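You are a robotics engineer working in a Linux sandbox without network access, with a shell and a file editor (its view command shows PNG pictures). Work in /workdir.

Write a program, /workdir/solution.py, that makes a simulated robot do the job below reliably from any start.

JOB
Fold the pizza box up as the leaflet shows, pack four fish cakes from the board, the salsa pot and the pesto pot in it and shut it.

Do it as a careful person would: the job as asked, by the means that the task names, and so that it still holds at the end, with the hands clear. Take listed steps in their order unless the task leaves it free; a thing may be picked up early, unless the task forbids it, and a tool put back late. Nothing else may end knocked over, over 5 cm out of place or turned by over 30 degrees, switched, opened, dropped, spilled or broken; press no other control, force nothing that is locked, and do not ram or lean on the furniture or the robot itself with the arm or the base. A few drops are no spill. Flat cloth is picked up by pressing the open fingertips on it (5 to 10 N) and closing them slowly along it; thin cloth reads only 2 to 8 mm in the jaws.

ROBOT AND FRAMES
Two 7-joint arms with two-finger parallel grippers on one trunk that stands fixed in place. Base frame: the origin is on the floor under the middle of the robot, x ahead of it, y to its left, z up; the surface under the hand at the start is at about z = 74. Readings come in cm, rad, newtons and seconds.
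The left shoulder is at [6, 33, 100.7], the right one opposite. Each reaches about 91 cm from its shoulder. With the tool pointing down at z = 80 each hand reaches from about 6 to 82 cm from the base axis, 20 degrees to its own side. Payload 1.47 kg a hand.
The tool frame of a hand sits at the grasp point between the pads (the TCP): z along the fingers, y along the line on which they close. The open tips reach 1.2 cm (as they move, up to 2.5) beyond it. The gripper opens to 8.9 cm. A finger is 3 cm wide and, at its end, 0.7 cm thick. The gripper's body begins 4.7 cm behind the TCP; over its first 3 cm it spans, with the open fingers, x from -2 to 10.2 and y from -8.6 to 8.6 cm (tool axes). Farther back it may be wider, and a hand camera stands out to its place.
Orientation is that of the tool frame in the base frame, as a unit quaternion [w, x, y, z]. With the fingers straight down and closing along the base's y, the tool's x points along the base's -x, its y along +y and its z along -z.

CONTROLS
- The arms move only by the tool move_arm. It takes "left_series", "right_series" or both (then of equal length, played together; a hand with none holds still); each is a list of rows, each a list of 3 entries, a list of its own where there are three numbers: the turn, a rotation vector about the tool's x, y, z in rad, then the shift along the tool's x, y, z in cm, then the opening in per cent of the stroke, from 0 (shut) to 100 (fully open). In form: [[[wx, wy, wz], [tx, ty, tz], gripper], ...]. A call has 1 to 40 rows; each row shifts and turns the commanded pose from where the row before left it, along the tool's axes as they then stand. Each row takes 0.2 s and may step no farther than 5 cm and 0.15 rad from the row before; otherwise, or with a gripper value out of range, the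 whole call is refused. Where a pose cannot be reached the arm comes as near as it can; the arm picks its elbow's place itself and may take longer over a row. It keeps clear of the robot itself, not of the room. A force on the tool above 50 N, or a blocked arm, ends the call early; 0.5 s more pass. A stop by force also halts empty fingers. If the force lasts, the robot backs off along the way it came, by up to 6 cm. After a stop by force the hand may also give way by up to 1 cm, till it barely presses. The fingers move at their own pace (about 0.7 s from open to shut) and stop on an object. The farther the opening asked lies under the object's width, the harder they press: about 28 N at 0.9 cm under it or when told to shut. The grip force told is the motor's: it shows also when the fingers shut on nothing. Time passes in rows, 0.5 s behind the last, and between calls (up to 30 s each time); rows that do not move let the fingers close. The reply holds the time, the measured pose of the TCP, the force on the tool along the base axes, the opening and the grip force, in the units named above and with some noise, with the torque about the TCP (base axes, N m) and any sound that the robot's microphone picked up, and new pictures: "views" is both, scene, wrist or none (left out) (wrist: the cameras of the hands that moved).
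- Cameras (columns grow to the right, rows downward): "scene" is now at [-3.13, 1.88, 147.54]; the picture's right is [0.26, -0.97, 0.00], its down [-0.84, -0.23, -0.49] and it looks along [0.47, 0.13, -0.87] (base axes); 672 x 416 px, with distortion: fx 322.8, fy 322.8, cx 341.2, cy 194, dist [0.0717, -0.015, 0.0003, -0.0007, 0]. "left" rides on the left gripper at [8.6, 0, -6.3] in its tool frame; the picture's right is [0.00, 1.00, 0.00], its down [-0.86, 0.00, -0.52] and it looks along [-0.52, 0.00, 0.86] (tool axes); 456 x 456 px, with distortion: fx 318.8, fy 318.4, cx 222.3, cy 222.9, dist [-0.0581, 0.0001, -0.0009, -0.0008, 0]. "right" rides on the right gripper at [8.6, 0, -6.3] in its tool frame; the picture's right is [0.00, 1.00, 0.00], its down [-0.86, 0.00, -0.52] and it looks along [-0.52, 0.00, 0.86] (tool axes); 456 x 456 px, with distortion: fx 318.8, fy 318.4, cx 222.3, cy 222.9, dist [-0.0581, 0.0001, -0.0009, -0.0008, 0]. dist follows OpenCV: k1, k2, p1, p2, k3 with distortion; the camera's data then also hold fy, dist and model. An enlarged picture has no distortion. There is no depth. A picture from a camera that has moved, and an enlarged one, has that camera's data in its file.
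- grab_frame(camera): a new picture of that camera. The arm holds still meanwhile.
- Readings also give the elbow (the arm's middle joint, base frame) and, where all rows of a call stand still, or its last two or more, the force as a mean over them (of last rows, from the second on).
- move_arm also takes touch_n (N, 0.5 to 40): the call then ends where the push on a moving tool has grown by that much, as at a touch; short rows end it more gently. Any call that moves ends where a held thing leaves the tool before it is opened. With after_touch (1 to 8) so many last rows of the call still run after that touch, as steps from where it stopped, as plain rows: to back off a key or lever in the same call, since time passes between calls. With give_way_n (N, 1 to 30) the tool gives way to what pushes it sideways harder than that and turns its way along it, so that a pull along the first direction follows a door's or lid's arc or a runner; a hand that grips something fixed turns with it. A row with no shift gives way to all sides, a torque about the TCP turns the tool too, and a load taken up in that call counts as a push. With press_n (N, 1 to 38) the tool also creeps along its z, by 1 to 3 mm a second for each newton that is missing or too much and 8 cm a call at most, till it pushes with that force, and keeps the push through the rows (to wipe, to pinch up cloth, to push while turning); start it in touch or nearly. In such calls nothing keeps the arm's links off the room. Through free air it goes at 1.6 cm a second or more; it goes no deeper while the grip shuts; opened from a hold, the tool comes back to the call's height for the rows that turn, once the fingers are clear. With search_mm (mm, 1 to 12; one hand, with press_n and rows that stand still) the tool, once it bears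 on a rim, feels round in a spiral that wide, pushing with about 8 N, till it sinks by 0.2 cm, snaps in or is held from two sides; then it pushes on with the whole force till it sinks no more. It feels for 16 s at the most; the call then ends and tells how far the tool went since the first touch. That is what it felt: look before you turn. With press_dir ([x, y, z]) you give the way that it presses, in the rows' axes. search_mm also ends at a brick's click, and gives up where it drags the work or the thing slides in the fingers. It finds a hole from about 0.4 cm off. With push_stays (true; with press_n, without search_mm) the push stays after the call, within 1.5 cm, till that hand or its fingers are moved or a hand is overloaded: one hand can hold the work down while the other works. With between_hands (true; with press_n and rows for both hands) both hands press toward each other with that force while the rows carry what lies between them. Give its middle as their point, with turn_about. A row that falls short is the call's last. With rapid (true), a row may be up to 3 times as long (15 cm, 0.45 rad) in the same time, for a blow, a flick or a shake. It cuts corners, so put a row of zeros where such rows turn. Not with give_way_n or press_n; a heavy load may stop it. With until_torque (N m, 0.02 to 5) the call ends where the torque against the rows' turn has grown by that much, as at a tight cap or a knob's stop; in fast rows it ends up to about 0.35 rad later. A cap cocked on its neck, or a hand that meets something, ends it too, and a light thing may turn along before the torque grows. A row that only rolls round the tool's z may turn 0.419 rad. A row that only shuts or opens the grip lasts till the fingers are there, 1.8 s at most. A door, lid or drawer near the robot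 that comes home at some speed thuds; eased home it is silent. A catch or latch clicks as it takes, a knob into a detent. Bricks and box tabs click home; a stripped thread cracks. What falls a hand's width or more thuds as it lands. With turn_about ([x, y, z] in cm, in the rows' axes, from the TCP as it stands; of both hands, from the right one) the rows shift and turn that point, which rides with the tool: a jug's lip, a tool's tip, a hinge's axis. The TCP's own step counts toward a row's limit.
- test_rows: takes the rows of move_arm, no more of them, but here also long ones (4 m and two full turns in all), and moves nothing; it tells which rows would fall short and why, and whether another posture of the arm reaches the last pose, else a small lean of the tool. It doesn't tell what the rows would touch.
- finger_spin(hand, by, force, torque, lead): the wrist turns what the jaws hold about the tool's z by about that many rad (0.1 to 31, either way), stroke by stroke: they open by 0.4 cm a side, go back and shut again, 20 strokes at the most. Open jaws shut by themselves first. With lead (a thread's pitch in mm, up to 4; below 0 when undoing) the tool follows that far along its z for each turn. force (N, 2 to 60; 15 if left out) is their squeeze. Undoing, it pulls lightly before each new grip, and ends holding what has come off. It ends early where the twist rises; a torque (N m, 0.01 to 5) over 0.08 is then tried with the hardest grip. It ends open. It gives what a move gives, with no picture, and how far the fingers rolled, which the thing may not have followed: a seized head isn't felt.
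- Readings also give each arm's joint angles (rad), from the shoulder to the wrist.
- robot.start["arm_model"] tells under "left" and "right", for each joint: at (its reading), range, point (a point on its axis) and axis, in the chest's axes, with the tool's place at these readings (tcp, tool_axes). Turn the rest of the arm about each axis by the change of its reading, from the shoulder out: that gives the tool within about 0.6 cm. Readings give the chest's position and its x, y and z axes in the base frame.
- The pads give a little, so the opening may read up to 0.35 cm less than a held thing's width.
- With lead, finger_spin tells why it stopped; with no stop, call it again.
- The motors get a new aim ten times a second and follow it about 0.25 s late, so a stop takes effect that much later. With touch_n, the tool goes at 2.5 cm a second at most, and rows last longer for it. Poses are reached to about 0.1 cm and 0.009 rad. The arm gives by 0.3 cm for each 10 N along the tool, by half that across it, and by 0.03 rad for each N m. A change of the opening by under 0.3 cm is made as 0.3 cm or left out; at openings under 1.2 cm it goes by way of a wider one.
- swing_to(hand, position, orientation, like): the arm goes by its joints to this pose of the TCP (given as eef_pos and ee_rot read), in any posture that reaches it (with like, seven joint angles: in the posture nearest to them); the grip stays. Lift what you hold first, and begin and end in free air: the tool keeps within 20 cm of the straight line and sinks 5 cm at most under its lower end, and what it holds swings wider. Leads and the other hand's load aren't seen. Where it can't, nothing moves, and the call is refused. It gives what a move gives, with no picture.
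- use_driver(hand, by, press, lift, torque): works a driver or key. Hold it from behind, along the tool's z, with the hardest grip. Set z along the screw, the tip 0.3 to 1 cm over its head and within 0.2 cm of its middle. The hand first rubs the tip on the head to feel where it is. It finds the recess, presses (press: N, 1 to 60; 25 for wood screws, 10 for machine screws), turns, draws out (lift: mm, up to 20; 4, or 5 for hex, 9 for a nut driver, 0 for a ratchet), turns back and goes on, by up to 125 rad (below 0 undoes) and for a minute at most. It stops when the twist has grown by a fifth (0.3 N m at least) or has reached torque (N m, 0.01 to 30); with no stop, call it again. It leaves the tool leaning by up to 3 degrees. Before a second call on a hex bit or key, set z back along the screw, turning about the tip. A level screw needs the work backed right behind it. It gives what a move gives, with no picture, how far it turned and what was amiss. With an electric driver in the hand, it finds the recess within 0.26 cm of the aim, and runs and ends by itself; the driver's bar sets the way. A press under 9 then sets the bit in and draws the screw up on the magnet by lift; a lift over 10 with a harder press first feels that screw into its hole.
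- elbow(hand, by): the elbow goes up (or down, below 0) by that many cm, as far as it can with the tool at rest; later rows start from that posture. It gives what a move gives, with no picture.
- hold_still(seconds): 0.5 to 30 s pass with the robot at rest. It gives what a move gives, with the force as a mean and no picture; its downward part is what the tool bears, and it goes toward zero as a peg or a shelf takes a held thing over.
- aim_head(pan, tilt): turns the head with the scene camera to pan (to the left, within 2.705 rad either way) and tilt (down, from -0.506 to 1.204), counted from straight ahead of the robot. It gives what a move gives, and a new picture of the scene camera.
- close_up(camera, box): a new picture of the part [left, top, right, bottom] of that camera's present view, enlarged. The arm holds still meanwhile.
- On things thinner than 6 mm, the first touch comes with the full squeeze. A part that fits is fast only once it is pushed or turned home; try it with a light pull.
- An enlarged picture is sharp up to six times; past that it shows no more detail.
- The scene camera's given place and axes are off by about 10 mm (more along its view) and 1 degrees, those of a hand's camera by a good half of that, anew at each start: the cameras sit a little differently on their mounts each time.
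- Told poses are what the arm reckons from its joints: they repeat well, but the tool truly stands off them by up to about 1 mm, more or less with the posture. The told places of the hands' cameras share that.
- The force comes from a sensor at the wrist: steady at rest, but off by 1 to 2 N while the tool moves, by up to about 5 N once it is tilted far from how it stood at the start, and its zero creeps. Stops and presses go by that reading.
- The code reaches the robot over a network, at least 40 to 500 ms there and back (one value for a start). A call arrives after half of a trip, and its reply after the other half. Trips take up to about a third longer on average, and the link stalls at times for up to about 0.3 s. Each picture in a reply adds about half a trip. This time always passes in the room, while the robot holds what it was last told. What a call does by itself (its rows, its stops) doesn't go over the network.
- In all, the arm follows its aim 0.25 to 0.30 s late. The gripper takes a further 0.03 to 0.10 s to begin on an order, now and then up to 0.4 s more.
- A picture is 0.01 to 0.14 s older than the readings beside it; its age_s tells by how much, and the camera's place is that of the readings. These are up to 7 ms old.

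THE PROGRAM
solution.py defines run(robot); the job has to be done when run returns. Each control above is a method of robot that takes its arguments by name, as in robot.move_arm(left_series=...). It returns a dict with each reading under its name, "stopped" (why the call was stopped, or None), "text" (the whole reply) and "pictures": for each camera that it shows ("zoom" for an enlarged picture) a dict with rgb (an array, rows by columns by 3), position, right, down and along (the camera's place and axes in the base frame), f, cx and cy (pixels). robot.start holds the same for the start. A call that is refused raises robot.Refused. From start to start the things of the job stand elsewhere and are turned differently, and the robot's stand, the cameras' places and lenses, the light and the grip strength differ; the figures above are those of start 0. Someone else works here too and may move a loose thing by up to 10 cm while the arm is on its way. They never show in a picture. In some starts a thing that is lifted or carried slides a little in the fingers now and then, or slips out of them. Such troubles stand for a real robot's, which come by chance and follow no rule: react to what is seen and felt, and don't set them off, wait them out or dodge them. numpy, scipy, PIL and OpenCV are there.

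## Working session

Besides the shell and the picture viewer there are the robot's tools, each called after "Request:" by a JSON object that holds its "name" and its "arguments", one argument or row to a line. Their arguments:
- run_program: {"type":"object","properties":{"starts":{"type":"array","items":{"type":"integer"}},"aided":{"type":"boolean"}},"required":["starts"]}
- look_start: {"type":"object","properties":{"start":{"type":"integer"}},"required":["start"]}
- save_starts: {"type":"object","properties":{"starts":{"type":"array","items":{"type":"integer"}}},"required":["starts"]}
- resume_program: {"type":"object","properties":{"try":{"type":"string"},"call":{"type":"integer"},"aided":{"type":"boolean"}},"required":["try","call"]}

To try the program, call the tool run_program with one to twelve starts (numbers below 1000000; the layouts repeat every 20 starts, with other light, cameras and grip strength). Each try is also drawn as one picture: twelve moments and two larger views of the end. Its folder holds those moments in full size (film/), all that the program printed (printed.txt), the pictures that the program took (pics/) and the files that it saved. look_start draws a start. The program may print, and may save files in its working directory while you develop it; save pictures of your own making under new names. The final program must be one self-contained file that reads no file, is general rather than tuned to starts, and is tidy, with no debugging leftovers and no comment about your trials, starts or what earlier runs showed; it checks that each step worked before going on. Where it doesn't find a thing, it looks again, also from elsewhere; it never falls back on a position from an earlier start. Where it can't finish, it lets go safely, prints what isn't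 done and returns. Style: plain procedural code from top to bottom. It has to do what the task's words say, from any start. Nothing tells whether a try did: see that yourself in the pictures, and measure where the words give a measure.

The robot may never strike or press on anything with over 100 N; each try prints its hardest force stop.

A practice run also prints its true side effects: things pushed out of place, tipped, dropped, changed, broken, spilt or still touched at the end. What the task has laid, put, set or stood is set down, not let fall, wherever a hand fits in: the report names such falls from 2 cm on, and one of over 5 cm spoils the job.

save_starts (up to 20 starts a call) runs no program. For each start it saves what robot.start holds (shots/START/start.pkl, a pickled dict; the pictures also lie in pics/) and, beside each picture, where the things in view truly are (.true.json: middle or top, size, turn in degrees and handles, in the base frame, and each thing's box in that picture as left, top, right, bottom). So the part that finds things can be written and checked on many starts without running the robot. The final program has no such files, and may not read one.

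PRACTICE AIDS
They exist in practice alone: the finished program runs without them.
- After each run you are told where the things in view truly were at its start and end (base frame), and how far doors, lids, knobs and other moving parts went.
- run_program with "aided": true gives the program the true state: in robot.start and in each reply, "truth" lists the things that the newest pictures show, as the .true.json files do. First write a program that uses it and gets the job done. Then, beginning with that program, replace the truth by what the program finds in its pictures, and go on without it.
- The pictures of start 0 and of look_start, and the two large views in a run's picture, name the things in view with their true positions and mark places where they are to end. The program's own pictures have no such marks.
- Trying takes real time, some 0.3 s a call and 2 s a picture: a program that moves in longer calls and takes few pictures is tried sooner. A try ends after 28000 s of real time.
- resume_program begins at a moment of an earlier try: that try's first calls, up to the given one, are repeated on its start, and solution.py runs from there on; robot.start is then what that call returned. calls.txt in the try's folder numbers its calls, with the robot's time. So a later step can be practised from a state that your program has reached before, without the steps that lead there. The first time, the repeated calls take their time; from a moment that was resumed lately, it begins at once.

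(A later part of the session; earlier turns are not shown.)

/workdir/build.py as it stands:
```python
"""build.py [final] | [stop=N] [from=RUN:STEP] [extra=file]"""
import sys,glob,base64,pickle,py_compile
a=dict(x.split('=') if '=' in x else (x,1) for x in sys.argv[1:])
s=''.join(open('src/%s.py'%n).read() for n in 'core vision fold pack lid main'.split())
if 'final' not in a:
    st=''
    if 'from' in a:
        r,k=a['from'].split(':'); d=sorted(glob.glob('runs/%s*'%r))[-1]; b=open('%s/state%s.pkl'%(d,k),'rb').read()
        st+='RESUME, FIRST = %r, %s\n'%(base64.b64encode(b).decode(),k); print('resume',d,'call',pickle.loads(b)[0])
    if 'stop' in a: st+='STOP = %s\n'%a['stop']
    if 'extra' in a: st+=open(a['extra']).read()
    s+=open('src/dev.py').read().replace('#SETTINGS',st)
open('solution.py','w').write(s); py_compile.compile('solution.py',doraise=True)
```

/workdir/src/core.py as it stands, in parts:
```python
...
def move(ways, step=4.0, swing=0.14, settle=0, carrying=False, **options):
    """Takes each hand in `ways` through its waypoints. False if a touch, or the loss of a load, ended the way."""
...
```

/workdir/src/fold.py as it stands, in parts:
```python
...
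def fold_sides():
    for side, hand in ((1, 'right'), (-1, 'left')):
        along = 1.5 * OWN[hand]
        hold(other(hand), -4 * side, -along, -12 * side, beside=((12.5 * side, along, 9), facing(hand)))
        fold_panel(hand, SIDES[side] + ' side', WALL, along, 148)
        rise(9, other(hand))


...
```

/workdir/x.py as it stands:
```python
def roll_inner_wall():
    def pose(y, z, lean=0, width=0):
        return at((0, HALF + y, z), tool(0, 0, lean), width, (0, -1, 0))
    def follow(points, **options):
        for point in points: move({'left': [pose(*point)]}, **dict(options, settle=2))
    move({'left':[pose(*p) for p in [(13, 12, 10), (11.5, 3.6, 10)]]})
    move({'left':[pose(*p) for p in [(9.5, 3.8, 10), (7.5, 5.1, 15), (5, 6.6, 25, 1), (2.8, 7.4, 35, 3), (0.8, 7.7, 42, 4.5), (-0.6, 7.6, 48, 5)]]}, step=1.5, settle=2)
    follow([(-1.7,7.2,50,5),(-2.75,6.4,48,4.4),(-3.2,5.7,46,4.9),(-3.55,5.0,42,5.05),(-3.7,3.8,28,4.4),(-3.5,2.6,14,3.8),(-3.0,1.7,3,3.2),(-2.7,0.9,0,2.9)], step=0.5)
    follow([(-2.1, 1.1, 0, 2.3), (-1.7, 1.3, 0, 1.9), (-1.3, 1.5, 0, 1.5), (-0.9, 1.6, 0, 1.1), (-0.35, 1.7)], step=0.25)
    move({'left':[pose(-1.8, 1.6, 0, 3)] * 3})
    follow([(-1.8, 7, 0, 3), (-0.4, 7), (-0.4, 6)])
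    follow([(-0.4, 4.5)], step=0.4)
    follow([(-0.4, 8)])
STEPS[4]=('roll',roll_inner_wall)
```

```bash
cd /workdir && cat > b.sh <<'E'
# b.sh RUN [grep pattern]
d=$(ls -d runs/$1* | tail -1); grep -E "${2:-.}" $d/brief.txt | sed -E 's/fit_box:[0-9]+<//; s/<[a-z_]+:[0-9]+//; s/-0\.0 /0 /g; s/([[ ])0\.0 /\10 /g' | cut -c1-${3:-170}
E
sh b.sh 058
```

```text
== step 4 roll_inner_wall call 90
91 t171 roll_inner_wall:1188 L[0 21.1 3.5] F[-0.3 0.2 -0.1] w0.0 g22.9 fw=20 lfe=81 ls=79 rfe=84 rs=79 wt=21
92 t174 roll_inner_wall:1189 L[0 10.6 5.8] F[-0.3 1.4 2.0] w5.0 g0.8 fw=81 iw=6 lfe=87 rfe=87 wt=35
93 t176 roll_inner_wall:1190 L[0 9.5 5.4] F[0.3 1.5 2.8] w5.0 g1.0 fw=89 lfe=94 rfe=94
94 t178 roll_inner_wall:1190 L[0 8.4 4.8] F[-0.7 4.2 5.2] w4.4 g0.3 fw=94 iw=11 lfe=109 rfe=109 wt=46
95 t180 roll_inner_wall:1190 L[0 8.2 4.2] F[-1.5 4.3 5.2] w4.9 g2.2 lfe=116 rfe=117 wt=58
96 t182 roll_inner_wall:1190 L[0 7.9 4.2] F[-4.8 5.6 17.1] w5.3 g6.5 iw=13 lfe=118 rfe=120
97 t184 roll_inner_wall:1190 L[0 7.4 4.4] F[-7.4 2.3 28.1] w5.0 g12.9 iw=17 wt=61
98 t186 roll_inner_wall:1190 L[0.2 8.1 2.7] F[-1.6 5.7 14.4] w4.4 g5.6 fw=92 iw=8 lfe=105 ls=82 rfe=105 rs=82 wt=53
99 t187 roll_inner_wall:1190 L[0.2 8.5 2.2] F[-1.6 9.5 13.4] w3.7 g4.4 iw=18 rfe=107 wt=60
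100 t189 roll_inner_wall:1190 L[0.2 8.6 1.9] F[-3.4 11.5 21.6] w3.6 g8.6 iw=30 wt=56
101 t190 roll_inner_wall:1191 L[0.2 8.7 1.9] F[-0.1 6.0 15.3] w3.5 g12.9 fw=90 iw=28 lfe=103 rfe=104 wt=61
102 t192 roll_inner_wall:1191 L[0.2 8.8 1.9] F[1.9 2.8 10.1] w3.5 g11.5 
103 t194 roll_inner_wall:1191 L[0.2 8.9 1.9] F[2.0 0 5.7] w3.4 g13.4 lfe=102 ls=84 rfe=102 rs=84 wt=63
104 t195 roll_inner_wall:1191 L[0.2 9.0 1.9] F[3.0 -1.3 3.3] w3.4 g13.1 fw=87 lfe=100 rfe=101
105 t201 roll_inner_wall:1191 L[0.2 9.1 1.9] F[2.8 -0.5 3.7] w3.4 g13.0 wt=65
106 t203 roll_inner_wall:1192 L[0.2 9.0 2.3] F[2.3 -0.4 7.2] w3.4 g1.8 iw=22 lfe=96 rfe=95 wt=64
  ! 106 roll_inner_wall:1192 stopped in row 3 (left hand): the held thing left the tool; the commanded pose is now the measured one
107 t204 roll_inner_wall:1192 L[0.2 9.1 1.9] F[0 -1.0 8.0] w3.5 g1.6 iw=26 lfe=93 rfe=92 wt=67
108 t205 roll_inner_wall:1193 L[0 9.4 6.8] F[-0.9 1.1 1.4] w3.0 g0.0 fw=77 iw=16 lfe=87 ls=82 rfe=87 rs=82 wt=48
109 t207 roll_inner_wall:1193 L[0.1 9.3 6.8] F[-0.1 1.2 0.9] w0.0 g20.2 
110 t208 roll_inner_wall:1193 L[0.1 9.1 6.1] F[-1.1 0.4 4.9] w0.0 g19.7 fw=74 iw=20 wt=61
111 t210 roll_inner_wall:1194 L[0.1 8.8 5.1] F[-3.3 -0.2 13.8] w0.0 g21.5 iw=25 ls=89 rs=89 wt=83
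112 t211 roll_inner_wall:1195 L[0 9.3 7.7] F[-0.6 0.9 0.4] w0.0 g20.0 fw=69 iw=15 lfe=85 ls=82 rfe=86 rs=82 wt=48
== done 4 t211 [37.3 -13.1 -2.2] box[0.02 -0.29 0.24] fw=69 iw=15 lfe=85 ls=82 rfe=86 rs=82 wt=48
```

```bash
cd /workdir && sed -i "s/WALL, along, 148)/WALL, along, 163)/" src/fold.py && python3 build.py from=056:1 stop=4 extra=x.py
```

```text
resume runs/056_start0 call 20
```

Request:
{"name": "resume_program", "arguments": {
  "try": "runs/056_start0",
  "call": 20,
  "aided": true
}}

```text
start 0: the program ran to its end; ended at 205 s after 94 calls; force stops 0; side effects: cake box is still touched; picture: runs/059_start0/film.png
truly, at the start (base frame, cm): pizza box middle [36.3, -8.8, 74.1], turned -178.0 degrees; fish cake middle [44.7, 29.6, 76.2], turned 169.0 degrees; pizza box inside top [36.3, -9.0, 74.3], turned -178.0 degrees; fish cake middle [34.0, 35.1, 76.2], turned 19.0 degrees; fish cake middle [36.8, 26.9, 76.2], turned 119.0 degrees; fish cake middle [41.9, 37.8, 76.2], turned 69.0 degrees; salsa pot middle [39.7, 18.4, 76.5], turned -161.0 degrees; pesto pot middle [47.6, 21.1, 76.5], turned -141.0 degrees; pizza box left front ear middle [47.8, 3.9, 74.1], turned to -0.0 degrees (shut 90.0, open 0.0); pizza box left side middle [48.3, -8.4, 74.1], turned to 0.0 degrees (shut 90.0, open 0.0); pizza box front wall middle [35.8, 3.2, 74.1], turned to -0.0 degrees (shut 90.0, open 0.0); pizza box wall top middle [35.7, 6.0, 74.1], turned to -0.0 degrees (shut 90.0, open 0.0); pizza box inner wall middle [35.6, 8.7, 74.1], turned to 0.0 degrees (shut 90.0, open 0.0); pizza box left back ear middle [48.8, -20.4, 74.1], turned to 0.0 degrees (shut 90.0, open 0.0); pizza box back wall middle [36.8, -20.9, 74.1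], turned to -0.0 degrees (shut 90.0, open 0.0); board middle [40.8, 28.1, 74.6], turned -161.0 degrees
truly, at the end (base frame, cm): pizza box middle [37.3, -13.2, 74.1], turned 179.0 degrees; fish cake middle [44.7, 29.6, 76.2], turned 169.0 degrees; pizza box inside top [37.3, -13.4, 74.3], turned 179.0 degrees; fish cake middle [34.0, 35.1, 76.2], turned 19.0 degrees; fish cake middle [36.8, 26.9, 76.2], turned 119.0 degrees; fish cake middle [41.9, 37.8, 76.2], turned 69.0 degrees; salsa pot middle [39.7, 18.4, 76.5], turned -161.0 degrees; pesto pot middle [47.6, 21.1, 76.5], turned -141.0 degrees; pizza box wall top middle [37.5, -3.8, 79.0], turned to 81.8 degrees (shut 90.0, open 0.0); pizza box inner wall middle [37.5, -4.2, 76.7], turned to 97.3 degrees (shut 90.0, open 0.0); pizza box front wall middle [37.5, -3.5, 76.6], turned to 89.5 degrees (shut 90.0, open 0.0); pizza box back wall middle [37.0, -25.3, 74.1], turned to 0.0 degrees (shut 90.0, open 0.0); pizza box right front ear middle [30.8, -3.7, 76.6], turned to 89.6 degrees (shut 90.0, open 0.0); pizza box right side middle [27.6, -12.9, 76.6], turned to 89.9 degrees (shut 90.0, open 0.0); pizza box left front ear middle [44.3, -4.0, 76.6], turned to 89.6 degrees (shut 90.0, open 0.0); pizza box left side middle [47.0, -13.4, 76.6], turned to 89.0 degrees (shut 90.0, open 0.0)
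truly, parts that move: pizza box left front ear turns from 90 (shut) to 0 (open) degrees: -0 at the start, -38.7 to 153.5 on the way, 89.6 at the end; pizza box left side turns from 90 (shut) to 0 (open) degrees: 0 at the start, 0 to 149.4 on the way, 89 at the end; pizza box front wall turns from 90 (shut) to 0 (open) degrees: -0 at the start, -0 to 92 on the way, 89.5 at the end; pizza box wall top turns from 90 (shut) to 0 (open) degrees: -0 at the start, -0 to 96.2 on the way, 81.8 at the end; pizza box inner wall turns from 90 (shut) to 0 (open) degrees: 0 at the start, -1.6 to 109.8 on the way, 97.3 at the end; pizza box left back ear turns from 90 (shut) to 0 (open) degrees: 0 at the start, -38.7 to 0 on the way, -16.5 at the end; pizza box back wall turns from 90 (shut) to 0 (open) degrees: -0 at the start, -0 to 1.8 on the way, 0 at the end; pizza box lid flap turns from 90 (shut) to 0 (open) degrees: 0 at the start, 0 to 0.1 on the way, 0.1 at the end
  ! 102 roll_inner_wall:1190 stopped in row 4 (left hand): the held thing left the tool; the commanded pose is now the measured one
t205 114 fw=90 iw=97 lbe=-16 lfe=90 ls=89 rbe=-28 rfe=90 rs=90 wt=82
```

```bash
cd /workdir && sh b.sh 059 "=[-0-9]+( |$)|roll|!|done" | grep -v "fit "
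```

```text
30 t53 bear:215 L[-4.2 1.5 0.7] F[-2.3 3.2 31.5] w0.0 g21.7 R[10.7 -1.6 0.4] F[11.2 -0.7 0.3] w7.3 g5.7 ls=2
32 t57 fold_panel:734 R[9.5 -1.7 3.3] F[10.3 -2.6 1.7] w7.3 g6.1 ls=39
33 t58 fold_panel:736 R[11.7 -1.6 1.7] F[0.3 0 0.0] w7.1 g0.0 ls=15
35 t63 fold_panel:745 R[8.3 -1.5 3.9] F[5.3 0.6 1.1] w3.1 g2.8 ls=86
36 t65 fold_panel:749 R[5.7 -1.5 2.3] F[8.8 -2.9 15.7] w2.7 g3.6 lbe=-19 lfe=-19 ls=144
37 t71 fold_panel:750 L[-4.3 1.4 0.7] F[-2.9 3.6 33.1] w0.0 g21.5 R[5.4 -1.5 2.1] F[6.7 -2.5 13.5] w2.6 g2.6 lbe=-39 lfe=-39 ls=149
38 t73 fold_panel:752 R[11.7 -1.6 8.2] F[0.3 -0.4 0.1] w7.2 g0.1 lbe=-16 lfe=-16 ls=86
51 t92 fold_panel:734 L[-9.6 1.7 2.7] F[-12.8 2.3 0.7] w7.3 g6.5 rs=30
52 t93 fold_panel:736 L[-11.5 1.6 1.8] F[-0.3 -0.3 0.1] w7.1 g0.2 rs=10
54 t97 fold_panel:745 L[-8.3 1.4 3.9] F[-5.9 -0.1 1.7] w3.0 g2.8 rs=82
55 t100 fold_panel:749 L[-5.1 1.4 2.4] F[-10.6 8.5 20.2] w2.6 g3.1 rbe=-25 rfe=-25 rs=146
56 t105 fold_panel:750 L[-4.8 1.4 2.0] F[-5.2 3.6 11.8] w2.5 g1.2 R[4.4 -1.6 0.7] F[3.0 -0.7 29.7] w0.0 g22.1 rbe=-58 rfe=-58 rs=155
57 t108 fold_panel:752 L[-11.5 1.6 8.2] F[0 0.2 -0.2] w7.2 g0.0 rbe=-28 rfe=-28 rs=89
== done 1 t109 [37.2 -13.2 -0.7] box[-0.04 -0.01 -0.28] lbe=-16 lfe=-16 ls=86 rbe=-28 rfe=-28 rs=89
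70 t121 fold_ear:767 L[-9.8 7.2 2.2] F[0 0.3 0.0] w4.4 g0.5 rfe=152 rs=86
71 t123 fold_ear:768 L[-8.7 7.3 2.1] F[-0.3 0.2 -0.1] w2.2 g0.3 rs=89
72 t125 fold_ear:771 L[-9.7 14.1 8.9] F[-0.1 0.4 -0.3] w5.0 g0.1 rfe=83 rs=85
74 t130 fold_ear:767 L[9.8 7.2 2.2] F[-0.6 0.8 0.0] w4.4 g0.4 lfe=150 ls=83
75 t132 fold_ear:768 L[8.7 7.2 2.2] F[-0.2 0.2 0.1] w2.2 g0.2 lfe=154 ls=89
76 t134 fold_ear:771 L[9.7 14.0 8.9] F[0 0.1 -0.5] w5.0 g0.1 lfe=83 ls=83
== done 2 t134 [37.2 -13.3 -1.5] box[-0.00 0.06 0.52] lbe=-16 lfe=83 ls=83 rbe=-28 rfe=83 rs=85
82 t145 fold_panel:734 L[-0.1 12.0 6.5] F[-0.2 0.1 -0.2] w8.9 g0.1 iw=-2 wt=6
87 t154 fold_panel:734 L[0.1 12.2 6.5] F[0.9 5.1 1.7] w8.9 g0.0 fw=24 iw=13 wt=26
88 t156 fold_panel:736 L[0 16.1 1.8] F[-0.3 0.1 -0.2] w8.9 g0.0 fw=5 iw=0 wt=9
90 t160 fold_panel:745 L[0 11.1 6.9] F[0.2 3.9 1.2] w5.0 g1.7 fw=48 iw=8 wt=23
92 t167 fold_panel:752 L[-0.1 16.2 8.2] F[-0.2 0 0.1] w8.9 g0.1 fw=25 iw=1 wt=11
== done 3 t167 [37.1 -13.3 -1.2] box[0.10 -0.04 0.18] fw=25 lbe=-16 lfe=83 ls=83 rbe=-28 rfe=83 rs=85 wt=11
== step 4 roll_inner_wall call 92
93 t169 roll_inner_wall:1188 L[0 21.2 3.5] F[-0.5 0.3 -0.4] w0.0 g22.6 
94 t172 roll_inner_wall:1189 L[0 10.7 5.7] F[-0.3 1.7 0.3] w5.0 g0.0 fw=89 iw=4 lfe=90 rfe=90 wt=18
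95 t174 roll_inner_wall:1190 L[0 9.6 5.4] F[-0.6 3.8 2.7] w5.0 g0.6 fw=91 iw=9 lfe=96 rfe=98 wt=27
96 t176 roll_inner_wall:1190 L[0 8.4 4.9] F[-0.8 3.6 4.2] w4.4 g0.4 iw=11 lfe=104 rfe=110 wt=48
97 t178 roll_inner_wall:1190 L[0 8.1 4.3] F[-1.1 3.9 7.7] w5.0 g2.8 wt=61
98 t180 roll_inner_wall:1190 L[0 7.8 4.0] F[-3.4 4.7 14.8] w5.4 g6.0 iw=20 rfe=107 wt=63
99 t182 roll_inner_wall:1190 L[0 7.7 4.0] F[-5.9 5.8 21.9] w4.9 g12.3 iw=37 ls=85 rfe=105 wt=59
100 t183 roll_inner_wall:1190 L[0.1 7.9 2.5] F[-1.2 3.1 8.4] w4.0 g2.5 iw=58 lfe=93 ls=88 rfe=93 rs=88 wt=77
101 t185 roll_inner_wall:1190 L[0 8.2 1.7] F[-0.2 2.6 5.1] w3.1 g5.5 fw=89 lfe=91 rfe=90 wt=87
102 t187 roll_inner_wall:1190 L[0 8.3 1.0] F[-0.1 1.2 4.6] w3.0 g2.5 ls=90 rs=90 wt=94
  ! 102 roll_inner_wall:1190 stopped in row 4 (left hand): the held thing left the tool; the commanded pose is now the measured one
103 t187 roll_inner_wall:1190 L[0.1 8.3 1.0] F[-1.0 -0.6 2.0] w3.0 g1.9 
104 t189 roll_inner_wall:1191 L[0 8.6 1.0] F[0.2 -1.8 -1.5] w2.5 g3.5 iw=63 wt=96
105 t190 roll_inner_wall:1191 L[0.1 8.8 1.3] F[0.3 -3.4 -2.3] w2.4 g11.1 iw=65
106 t192 roll_inner_wall:1191 L[0 8.9 1.5] F[0.6 -3.8 -2.6] w2.1 g14.0 iw=78 wt=86
107 t194 roll_inner_wall:1191 L[0 9.1 1.6] F[0.7 -4.0 -2.1] w1.8 g16.0 bw=2 iw=89 wt=79
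108 t195 roll_inner_wall:1191 L[0.1 9.4 1.5] F[0.1 0.4 -3.3] w0.9 g27.0 iw=110 wt=70
109 t198 roll_inner_wall:1192 L[0.1 9.3 1.6] F[-0.1 0.1 -0.1] w3.0 g0.1 bw=0 iw=103 wt=76
110 t199 roll_inner_wall:1193 L[0.1 9.4 7.0] F[-0.3 0.5 -0.0] w3.0 g0.1 
111 t200 roll_inner_wall:1193 L[0.1 9.3 6.9] F[-0.3 0.4 -0.3] w0.0 g20.4 
112 t202 roll_inner_wall:1193 L[0.1 9.2 6.0] F[-0.1 0.4 -0.0] w0.0 g21.2 
113 t204 roll_inner_wall:1194 L[0.1 9.1 5.1] F[-4.2 3.3 13.0] w0.0 g21.9 fw=90 iw=97 wt=82
  ! 113 roll_inner_wall:1194 heard: click, click
114 t205 roll_inner_wall:1195 L[0.1 9.3 8.0] F[-0.1 0.4 0.3] w0.0 g20.7 
== done 4 t205 [37.1 -13.3 -1.2] box[0.20 0.06 0.18] fw=90 iw=97 lbe=-16 lfe=90 ls=89 rbe=-28 rfe=90 rs=90 wt=82
```

```bash
cd /workdir && python3 - <<'E'
s=open('x.py').read()
a=s.index("    move({'left':[pose(*p) for p in [(9.5"); b=s.index("    follow([(-2.1, 1.1")
s=s[:a]+'''    move({'left':[pose(*p) for p in [(9.5, 3.6, 10), (7.5, 4.4, 15), (5, 5.3, 25), (2.8, 6.0, 35, 1), (0.8, 6.4, 45, 2), (-0.3, 6.6, 50, 3)]]}, step=1.5, settle=2)
    follow([(-1.15,6.3,52,3.2),(-1.6,5.9,51,3.3),(-1.95,5.4,50,3.4),(-2.15,4.9,48,3.5),(-2.35,4.4,45,3.6),(-2.9,3.7,32,3.65),(-3.1,2.7,16,3.45),(-2.9,1.7,3,3.1),(-2.7,0.9,0,2.9)], step=0.5)
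'''+s[b:]
open('x.py','w').write(s)
E
python3 build.py from=056:4 stop=4 extra=x.py
```

```text
resume runs/056_start0 call 90
```

Request:
{"name": "resume_program", "arguments": {
  "try": "runs/056_start0",
  "call": 90,
  "aided": true
}}

```text
start 0: the program ran to its end; ended at 210 s after 23 calls; force stops 0; side effects: cake box is still touched; cake box inner is still touched; picture: runs/060_start0/film.png
truly, at the start (base frame, cm): pizza box middle [36.3, -8.8, 74.1], turned -178.0 degrees; fish cake middle [44.7, 29.6, 76.2], turned 169.0 degrees; pizza box inside top [36.3, -9.0, 74.3], turned -178.0 degrees; fish cake middle [34.0, 35.1, 76.2], turned 19.0 degrees; fish cake middle [36.8, 26.9, 76.2], turned 119.0 degrees; fish cake middle [41.9, 37.8, 76.2], turned 69.0 degrees; salsa pot middle [39.7, 18.4, 76.5], turned -161.0 degrees; pesto pot middle [47.6, 21.1, 76.5], turned -141.0 degrees; pizza box left front ear middle [47.8, 3.9, 74.1], turned to -0.0 degrees (shut 90.0, open 0.0); pizza box left side middle [48.3, -8.4, 74.1], turned to 0.0 degrees (shut 90.0, open 0.0); pizza box front wall middle [35.8, 3.2, 74.1], turned to -0.0 degrees (shut 90.0, open 0.0); pizza box wall top middle [35.7, 6.0, 74.1], turned to -0.0 degrees (shut 90.0, open 0.0); pizza box inner wall middle [35.6, 8.7, 74.1], turned to 0.0 degrees (shut 90.0, open 0.0); pizza box left back ear middle [48.8, -20.4, 74.1], turned to 0.0 degrees (shut 90.0, open 0.0); pizza box back wall middle [36.8, -20.9, 74.1], turned to -0.0 degrees (shut 90.0, open 0.0); board middle [40.8, 28.1, 74.6], turned -161.0 degrees
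truly, at the end (base frame, cm): pizza box middle [37.3, -13.9, 74.1], turned 178.0 degrees; fish cake middle [44.7, 29.6, 76.2], turned 169.0 degrees; pizza box inside top [37.3, -14.1, 74.3], turned 178.0 degrees; fish cake middle [34.0, 35.1, 76.2], turned 19.0 degrees; fish cake middle [36.8, 26.9, 76.2], turned 119.0 degrees; fish cake middle [41.9, 37.8, 76.2], turned 69.0 degrees; salsa pot middle [39.7, 18.4, 76.5], turned -161.0 degrees; pesto pot middle [47.6, 21.1, 76.5], turned -141.0 degrees; pizza box inner wall middle [37.7, -4.0, 80.9], turned to 10.9 degrees (shut 90.0, open 0.0); pizza box wall top middle [37.8, -2.4, 78.8], turned to 53.4 degrees (shut 90.0, open 0.0); pizza box front wall middle [37.8, -3.2, 76.3], turned to 64.7 degrees (shut 90.0, open 0.0); pizza box back wall middle [36.8, -26.0, 74.2], turned to 0.0 degrees (shut 90.0, open 0.0); pizza box right front ear middle [30.6, -4.0, 76.9], turned to 84.6 degrees (shut 90.0, open 0.0); pizza box left front ear middle [44.8, -4.6, 77.0], turned to 84.2 degrees (shut 90.0, open 0.0); pizza box right side middle [27.4, -13.5, 76.5], turned to 82.4 degrees (shut 90.0, open 0.0); pizza box left side middle [47.3, -14.3, 76.5], turned to 81.6 degrees (shut 90.0, open 0.0)
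truly, parts that move: pizza box left front ear turns from 90 (shut) to 0 (open) degrees: -0 at the start, -0 to 118.7 on the way, 84.2 at the end; pizza box left side turns from 90 (shut) to 0 (open) degrees: 0 at the start, 0 to 88.3 on the way, 81.6 at the end; pizza box front wall turns from 90 (shut) to 0 (open) degrees: -0 at the start, -0 to 94.9 on the way, 64.7 at the end; pizza box wall top turns from 90 (shut) to 0 (open) degrees: -0 at the start, -0 to 88.7 on the way, 53.4 at the end; pizza box inner wall turns from 90 (shut) to 0 (open) degrees: 0 at the start, 0 to 25.6 on the way, 10.9 at the end; pizza box left back ear turns from 90 (shut) to 0 (open) degrees: 0 at the start, 0 to 0 on the way, 0 at the end; pizza box back wall turns from 90 (shut) to 0 (open) degrees: -0 at the start, -0 to -0 on the way, 0 at the end; pizza box right side turns from 90 (shut) to 0 (open) degrees: 78.6 at the start, 78 to 88.4 on the way, 82.4 at the end
  ! 107 roll_inner_wall:1192 stopped in row 3 (left hand): the held thing left the tool; the commanded pose is now the measured one
t210 113 fw=65 iw=11 lfe=84 ls=82 rfe=85 rs=82 wt=53
```

```bash
cd /workdir && sh b.sh 060 | sed 's/roll_inner_wall//'
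```

```text
== step 4  call 90
91 t171 :1188 L[0 21.0 3.6] F[-0.4 0.1 0.1] w0.0 g22.9 fw=20 lfe=81 ls=79 rfe=84 rs=79 wt=21
92 t174 :1189 L[0 10.3 5.5] F[-0.8 1.8 0.9] w3.0 g0.1 fw=85 iw=4 lfe=88 rfe=88 wt=30
93 t176 :1190 L[0 9.5 5.1] F[-0.5 2.9 1.9] w3.3 g0.5 fw=92 lfe=98 rfe=98 wt=32
94 t178 :1190 L[0 9.1 4.9] F[-1.6 3.2 5.8] w3.4 g1.4 fw=93 iw=6 lfe=106 rfe=107 wt=40
95 t179 :1190 L[0 8.7 4.5] F[-2.3 3.2 7.6] w3.4 g3.3 iw=8 lfe=114 rfe=117 wt=52
96 t180 :1190 L[0 8.7 4.3] F[-4.9 6.9 15.4] w3.5 g4.7 rfe=120 wt=58
97 t182 :1190 L[0 8.7 4.3] F[-8.2 11.9 25.2] w3.6 g7.0 lfe=117 wt=60
98 t184 :1190 L[0 7.8 4.3] F[-6.4 1.6 25.4] w4.5 g19.1 lfe=119 ls=83 rs=83 wt=71
99 t185 :1190 L[0.2 8.4 2.9] F[-2.3 6.0 17.5] w4.0 g5.3 fw=91 iw=3 lfe=102 rfe=102 wt=58
100 t187 :1190 L[0.2 8.6 2.2] F[-0.8 11.0 14.0] w3.6 g2.8 iw=15 lfe=100 ls=84 rfe=100 rs=84 wt=65
101 t188 :1190 L[0.3 8.6 1.7] F[-1.8 11.1 16.8] w3.6 g6.1 iw=26
102 t190 :1191 L[0.2 8.8 1.7] F[1.7 4.9 9.4] w3.5 g11.7 fw=89 iw=23 lfe=97 rfe=98 wt=69
103 t192 :1191 L[0.3 8.8 1.7] F[3.6 1.4 3.8] w3.5 g10.2 
104 t193 :1191 L[0.1 8.9 1.8] F[2.3 -0.2 2.2] w3.3 g12.0 wt=71
105 t194 :1191 L[0.1 9.1 1.8] F[2.1 -1.2 1.5] w3.3 g12.4 fw=86 lfe=93 rfe=94 wt=73
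106 t200 :1191 L[0.1 9.2 1.8] F[2.3 -0.8 1.7] w3.3 g12.4 
107 t202 :1192 L[0 9.2 2.1] F[1.2 0.6 5.4] w3.4 g2.5 iw=17
  ! 107 :1192 stopped in row 3 (left hand): the held thing left the tool; the commanded pose is now the measured one
108 t203 :1192 L[0.1 9.1 1.9] F[-0.7 -0.2 7.2] w3.4 g1.7 rfe=92 wt=75
109 t204 :1193 L[0.1 9.4 6.8] F[-0.4 0.9 1.4] w3.0 g0.1 fw=71 iw=12 lfe=86 ls=81 rfe=86 rs=82 wt=56
110 t206 :1193 L[0.1 9.3 6.8] F[-0.3 0.6 1.1] w0.0 g22.3 fw=69 wt=54
111 t207 :1193 L[0.2 9.2 6.1] F[0.2 0.7 4.5] w0.0 g22.7 iw=14 wt=67
112 t209 :1194 L[0.2 9.0 5.1] F[-2.5 0.6 13.9] w0.0 g21.9 fw=66 iw=18 lfe=88 ls=88 rfe=88 rs=88 wt=89
113 t210 :1195 L[0 9.3 7.8] F[-0.6 1.0 0.5] w0.0 g23.2 iw=11 lfe=84 ls=82 rfe=85 rs=82 wt=53
== done 4 t210 [37.3 -13.1 -2.2] box[0.04 -0.79 0.24] fw=65 iw=11 lfe=84 ls=82 rfe=85 rs=82 wt=53
```

```bash
cd /workdir && ls && wc -l src/*.py && cat src/core.py
```

```text
__pycache__
b.sh
base.py
build.py
col.py
e1.py
kin.py
lib.py
mont.py
old
ov.py
pics
reach.py
runs
shots
solution.py
src
start0
vt.py
vt2.py
vt3.py
x.py
  271 src/core.py
  124 src/dev.py
  261 src/fold.py
  117 src/lid.py
   31 src/main.py
   77 src/pack.py
  311 src/vision.py
 1192 total
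import re

import cv2
import numpy as np
from scipy.optimize import least_squares
from scipy.spatial.transform import Rotation

HANDS = ('left', 'right')
STROKE = 8.89                       # the jaws' full opening
FINGER = 3.2                        # a finger's width
SHOULDER = {'left': (6.0, 33.0), 'right': (6.0, -33.0)}
CHEST = 100.7                       # the shoulders' height
GIVE = np.array([0.05, 0.05, 0.035])   # cm by which an arm yields to each newton
OWN = {'left': 1, 'right': -1}      # the side (in y) on which each arm stands

# The box frame has its origin on the table under the middle of the box's floor,
# Y toward the front wall (the robot's left) and X toward the far side wall.
HALF = 9.65                         # middle of the floor to the creases round it
WALL = 4.85                         # height of a wall
CARD = 0.3
BOARD = 1.2                         # the board's thickness
CAKE = 'fish cake'
CONTENTS = [CAKE] * 4 + ['salsa pot', 'pesto pot']

now = {}                            # the robot, its last reply, the commanded poses, the box frame


class Trouble(Exception):
    """A step did not work, and trying again has not helped."""


# ---------------------------------------------------------------- frames and poses

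def vec(*values):
    return np.array(values, float)


def turn(axis, degrees):
    return Rotation.from_euler(axis, degrees, degrees=True).as_matrix()


def cos(degrees):
    return np.cos(np.radians(degrees))


def sin(degrees):
    return np.sin(np.radians(degrees))


def wrap(degrees, period=360):
    return (degrees + period / 2) % period - period / 2


def set_box(x, y, yaw):
    now['box'] = vec(x, y, yaw)


def to_world(points, box=None):
    x, y, yaw = now['box'] if box is None else box
    return np.asarray(points, float) @ turn('z', yaw).T + vec(x, y, now['table'])


def to_box(points, box=None):
    x, y, yaw = now['box'] if box is None else box
    return (np.asarray(points, float) - vec(x, y, now['table'])) @ turn('z', yaw)


def tool(camera, lean_x=0, lean_y=0):
    """Fingers down, the hand camera toward the bearing `camera`, the wrist leaning toward +X and +Y."""
    return turn('y', lean_x) @ turn('x', -lean_y) @ turn('z', camera) @ np.diag([1.0, -1.0, -1.0])


def facing(hand, lean_x=0, lean=0):
    """Jaws across the box, the camera toward the lid, the wrist leaning toward the arm's own side."""
    return tool(-90, lean_x, lean * OWN[hand])


def tip_depth(width):
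    """How far the fingertips stand beyond the TCP at this opening."""
    return 1.2 + 5.5 * (np.sqrt(1 - (width / 11 - 0.16) ** 2) - 0.7615)


def tip_offset(axes, width, finger):
    """Tool coordinates of the lowest point of the pad that lies toward `finger` (None: between the pads)."""
    side = 0 if finger is None else np.sign(axes[:, 1] @ np.asarray(finger, float))
    return vec(0, side * width / 2, tip_depth(width))


def at(point, axes, width=0.0, finger=None, rear=0, box=None):
    """The waypoint that puts the end of a pad at `point`; all given in the box frame.

    With `rear` the wrist leans back from the camera by that angle, and a corner of the pad takes its end's place."""
    offset = tip_offset(axes, width, finger)
    axes = turn('z', (now['box'] if box is None else box)[2]) @ axes
    leant = axes @ turn('y', rear)
    return to_world(point, box) - FINGER / 2 * sin(rear) * axes[:, 2] - leant @ offset, leant, width


def least_rear(hand, *waypoints, least=0):
    """The least `rear` that brings these waypoints well within the arm's reach."""
    def stretch(position, axes):
        arm = vec(*SHOULDER[hand], CHEST) - position + 24.7 * axes[:, 2]
        return np.hypot(np.linalg.norm(np.cross(arm, axes[:, 2])) - 7.6, arm @ axes[:, 2])

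    for rear in range(least, 45, 3):
        if all(stretch(position, axes @ turn('y', rear)) < 62.5 for position, axes, _ in waypoints):
            return rear
    return 45


def other(hand):
    return 'left' if hand == 'right' else 'right'


def measured(hand):
    w, x, y, z = now['reply'][hand + '_ee_rot']
    return np.array(now['reply'][hand + '_eef_pos'], float), Rotation.from_quat([x, y, z, w]).as_matrix()


def opening(hand):
    return now['reply'][hand + '_grip_width']


def tip(hand):
    """The point between the ends of the pads, in the box frame."""
    position, axes = measured(hand)
    return to_box(position + axes[:, 2] * tip_depth(min(opening(hand), STROKE)))


def beyond(hand, waypoint):
    """How far a hand stands from a waypoint, along the box's axes."""
    return to_box(measured(hand)[0]) - to_box(waypoint[0])


def force(hand):
    """The force on a hand, along the box's axes."""
    reply = now['reply']
    return turn('z', -now['box'][2]) @ np.array(reply.get(hand + '_mean force', reply[hand + '_contact_force']))


def shifted(hand, by, width=None):
    """The commanded pose of a hand, shifted along the box's axes."""
    position, axes, held = now[hand]
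    return position + turn('z', now['box'][2]) @ np.asarray(by, float), axes, held if width is None else width


# ---------------------------------------------------------------- moving the arms

def call(control, **arguments):
    reply = getattr(now['robot'], control)(**arguments)
    if 'left_eef_pos' in reply:
        now['reply'] = reply
    now['clicks'] += sum(line.count('click') for line in reply['text'].splitlines() if line.startswith('heard'))
    return reply


def take_measured(hand):
    now[hand] = (*measured(hand), now[hand][2])


def stations(start, waypoints, step, swing):
    """The poses, one for each row, that lead from `start` through the waypoints."""
    poses = []
    for (position, axes, width), (new_position, new_axes, new_width) in zip([start] + waypoints, waypoints):
        rotation = Rotation.from_matrix(axes.T @ new_axes).as_rotvec()
        shift = new_position - position
        count = int(np.ceil(max(1, np.linalg.norm(shift) / step, np.linalg.norm(rotation) / swing) - 1e-6))
        poses += [(position + shift * t, axes @ Rotation.from_rotvec(rotation * t).as_matrix(),
                   width + (new_width - width) * t) for t in np.arange(1, count + 1) / count]
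    return poses


def rows_of(start, poses):
    return [[Rotation.from_matrix(axes.T @ new_axes).as_rotvec().tolist(),
             (axes.T @ (new_position - position)).tolist(), float(np.clip(width / STROKE * 100, 0, 100))]
            for (position, axes, _), (new_position, new_axes, width) in zip([start] + poses, poses)]


def move(ways, step=4.0, swing=0.14, settle=0, carrying=False, **options):
    """Takes each hand in `ways` through its waypoints. False if a touch, or the loss of a load, ended the way."""
    while ways:
        poses = {hand: stations(now[hand], way, step, swing) for hand, way in ways.items()}
        count = max(len(series) for series in poses.values()) + settle
        poses = {hand: series + series[-1:] * (count - len(series)) for hand, series in poses.items()}
        done, settle = min(count, 40), 0
        reply = call('move_arm', **{hand + '_series': rows_of(now[hand], series[:done])
                                    for hand, series in poses.items()}, **options)
        for hand, series in poses.items():
            now[hand] = series[done - 1]
        if reply['stopped'] or 'short by' in reply['text']:
            for hand in ways:
                take_measured(hand)
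            why = reply['stopped'] or 'a pose is out of reach'
            slipped = 'left the tool' in why
            if (slipped and carrying) or (not slipped and reply['stopped'] and 'touch_n' in options):
                return False
            if not slipped:
                raise Trouble(why)
            done = min(int(re.search(r'row (\d+)', why).group(1)) if 'row' in why else done, count - 1)
        ways = {hand: series[done:] for hand, series in poses.items() if done < count}
    return True


def bear(wanted, within=2.5, tries=5):
    """Shifts hands that touch something until the force on each is as wanted (None: any, along that axis)."""
    gain, before = dict.fromkeys(wanted, 1.0), {}
    for attempt in range(tries + 1):
        excess = {hand: np.nan_to_num(force(hand) - np.array(newtons, float)) for hand, newtons in wanted.items()}
        if all(np.linalg.norm(newtons) < within for newtons in excess.values()):
            return True
        for hand, last in before.items():
            if np.linalg.norm(last) > within:
                gain[hand] = np.clip(gain[hand] / max(1 - excess[hand] @ last / (last @ last), 0.3), 0.7, 1.8)
        if attempt < tries:
            move({hand: [shifted(hand, newtons * GIVE * gain[hand])] for hand, newtons in excess.items()},
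                 step=0.5, settle=2)
        before = excess
    return False


def travel(goals, **options):
    """Takes the hands straight to their goals together, each wrist rolling the way that its joint allows."""
    def bearing(vector):
        return np.degrees(np.arctan2(vector[1], vector[0]))

    def lean_and_roll(axes):
        axis = np.cross((0, 0, -1), axes[:, 2])
        lean = axis / max(np.linalg.norm(axis), 1e-9) * np.arccos(np.clip(-axes[2, 2], -1, 1))
        return lean, bearing(Rotation.from_rotvec(-lean).apply(axes[:, 0]))

    plans, count = {}, 1
    for hand, (position, axes, width) in goals.items():
        (lean, roll), (new_lean, new_roll) = lean_and_roll(now[hand][1]), lean_and_roll(axes)
        swept = wrap(bearing(position[:2] - SHOULDER[hand]) - bearing(now[hand][0][:2] - SHOULDER[hand]))
        joint = OWN[hand] * np.degrees(now['reply'][hand + '_joint angles'][6])
        by = wrap(joint + new_roll - roll - swept) - joint + swept
        plans[hand] = lean, new_lean, roll, by
        turned = np.radians(abs(by)) + np.linalg.norm(new_lean - lean)
        count = max(count, int(turned / 0.145) + 1, int(np.linalg.norm(position - now[hand][0]) / 4.5) + 1)
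    ways = {hand: [(now[hand][0] + (goals[hand][0] - now[hand][0]) * t,
                    Rotation.from_rotvec(lean + (new_lean - lean) * t).as_matrix() @ tool(roll + by * t),
                    goals[hand][2]) for t in np.arange(1, count + 1) / count]
            for hand, (lean, new_lean, roll, by) in plans.items()}
    return move(ways, step=4.9, swing=0.149, **options)


def hop(goals, height):
    """Takes the hands up until their fingertips are `height` over the table, across, and down to their goals."""
    def raised(waypoint):
        position, axes, width = waypoint
        return np.append(position[:2], max(position[2], now['table'] + height + 2)), axes, width

    if any(raised(now[hand])[0][2] > now[hand][0][2] + 0.5 for hand in goals):
        move({hand: [raised(now[hand])] for hand in goals}, step=4.9)
    travel({hand: raised(goal) for hand, goal in goals.items()})
    if any(raised(goal)[0][2] > goal[0][2] for goal in goals.values()):
        move({hand: [goal] for hand, goal in goals.items()}, step=4.9)


def rise(height, *hands):
    """Takes the hands straight up until their fingertips are at least `height` over the table."""
    ways = {hand: [shifted(hand, (0, 0, height - tip(hand)[2]))] for hand in hands if tip(hand)[2] < height - 0.5}
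    move(ways, step=4.9)


def begin(robot):
    now.update(robot=robot, reply=robot.start, table=74.0, box=vec(0, 0, 0), folds={}, clicks=0, white={},
               mounts={camera: np.zeros(6) for camera in HANDS + ('scene',)})
    for hand in HANDS:
        now[hand] = (*measured(hand), min(opening(hand), STROKE))
```

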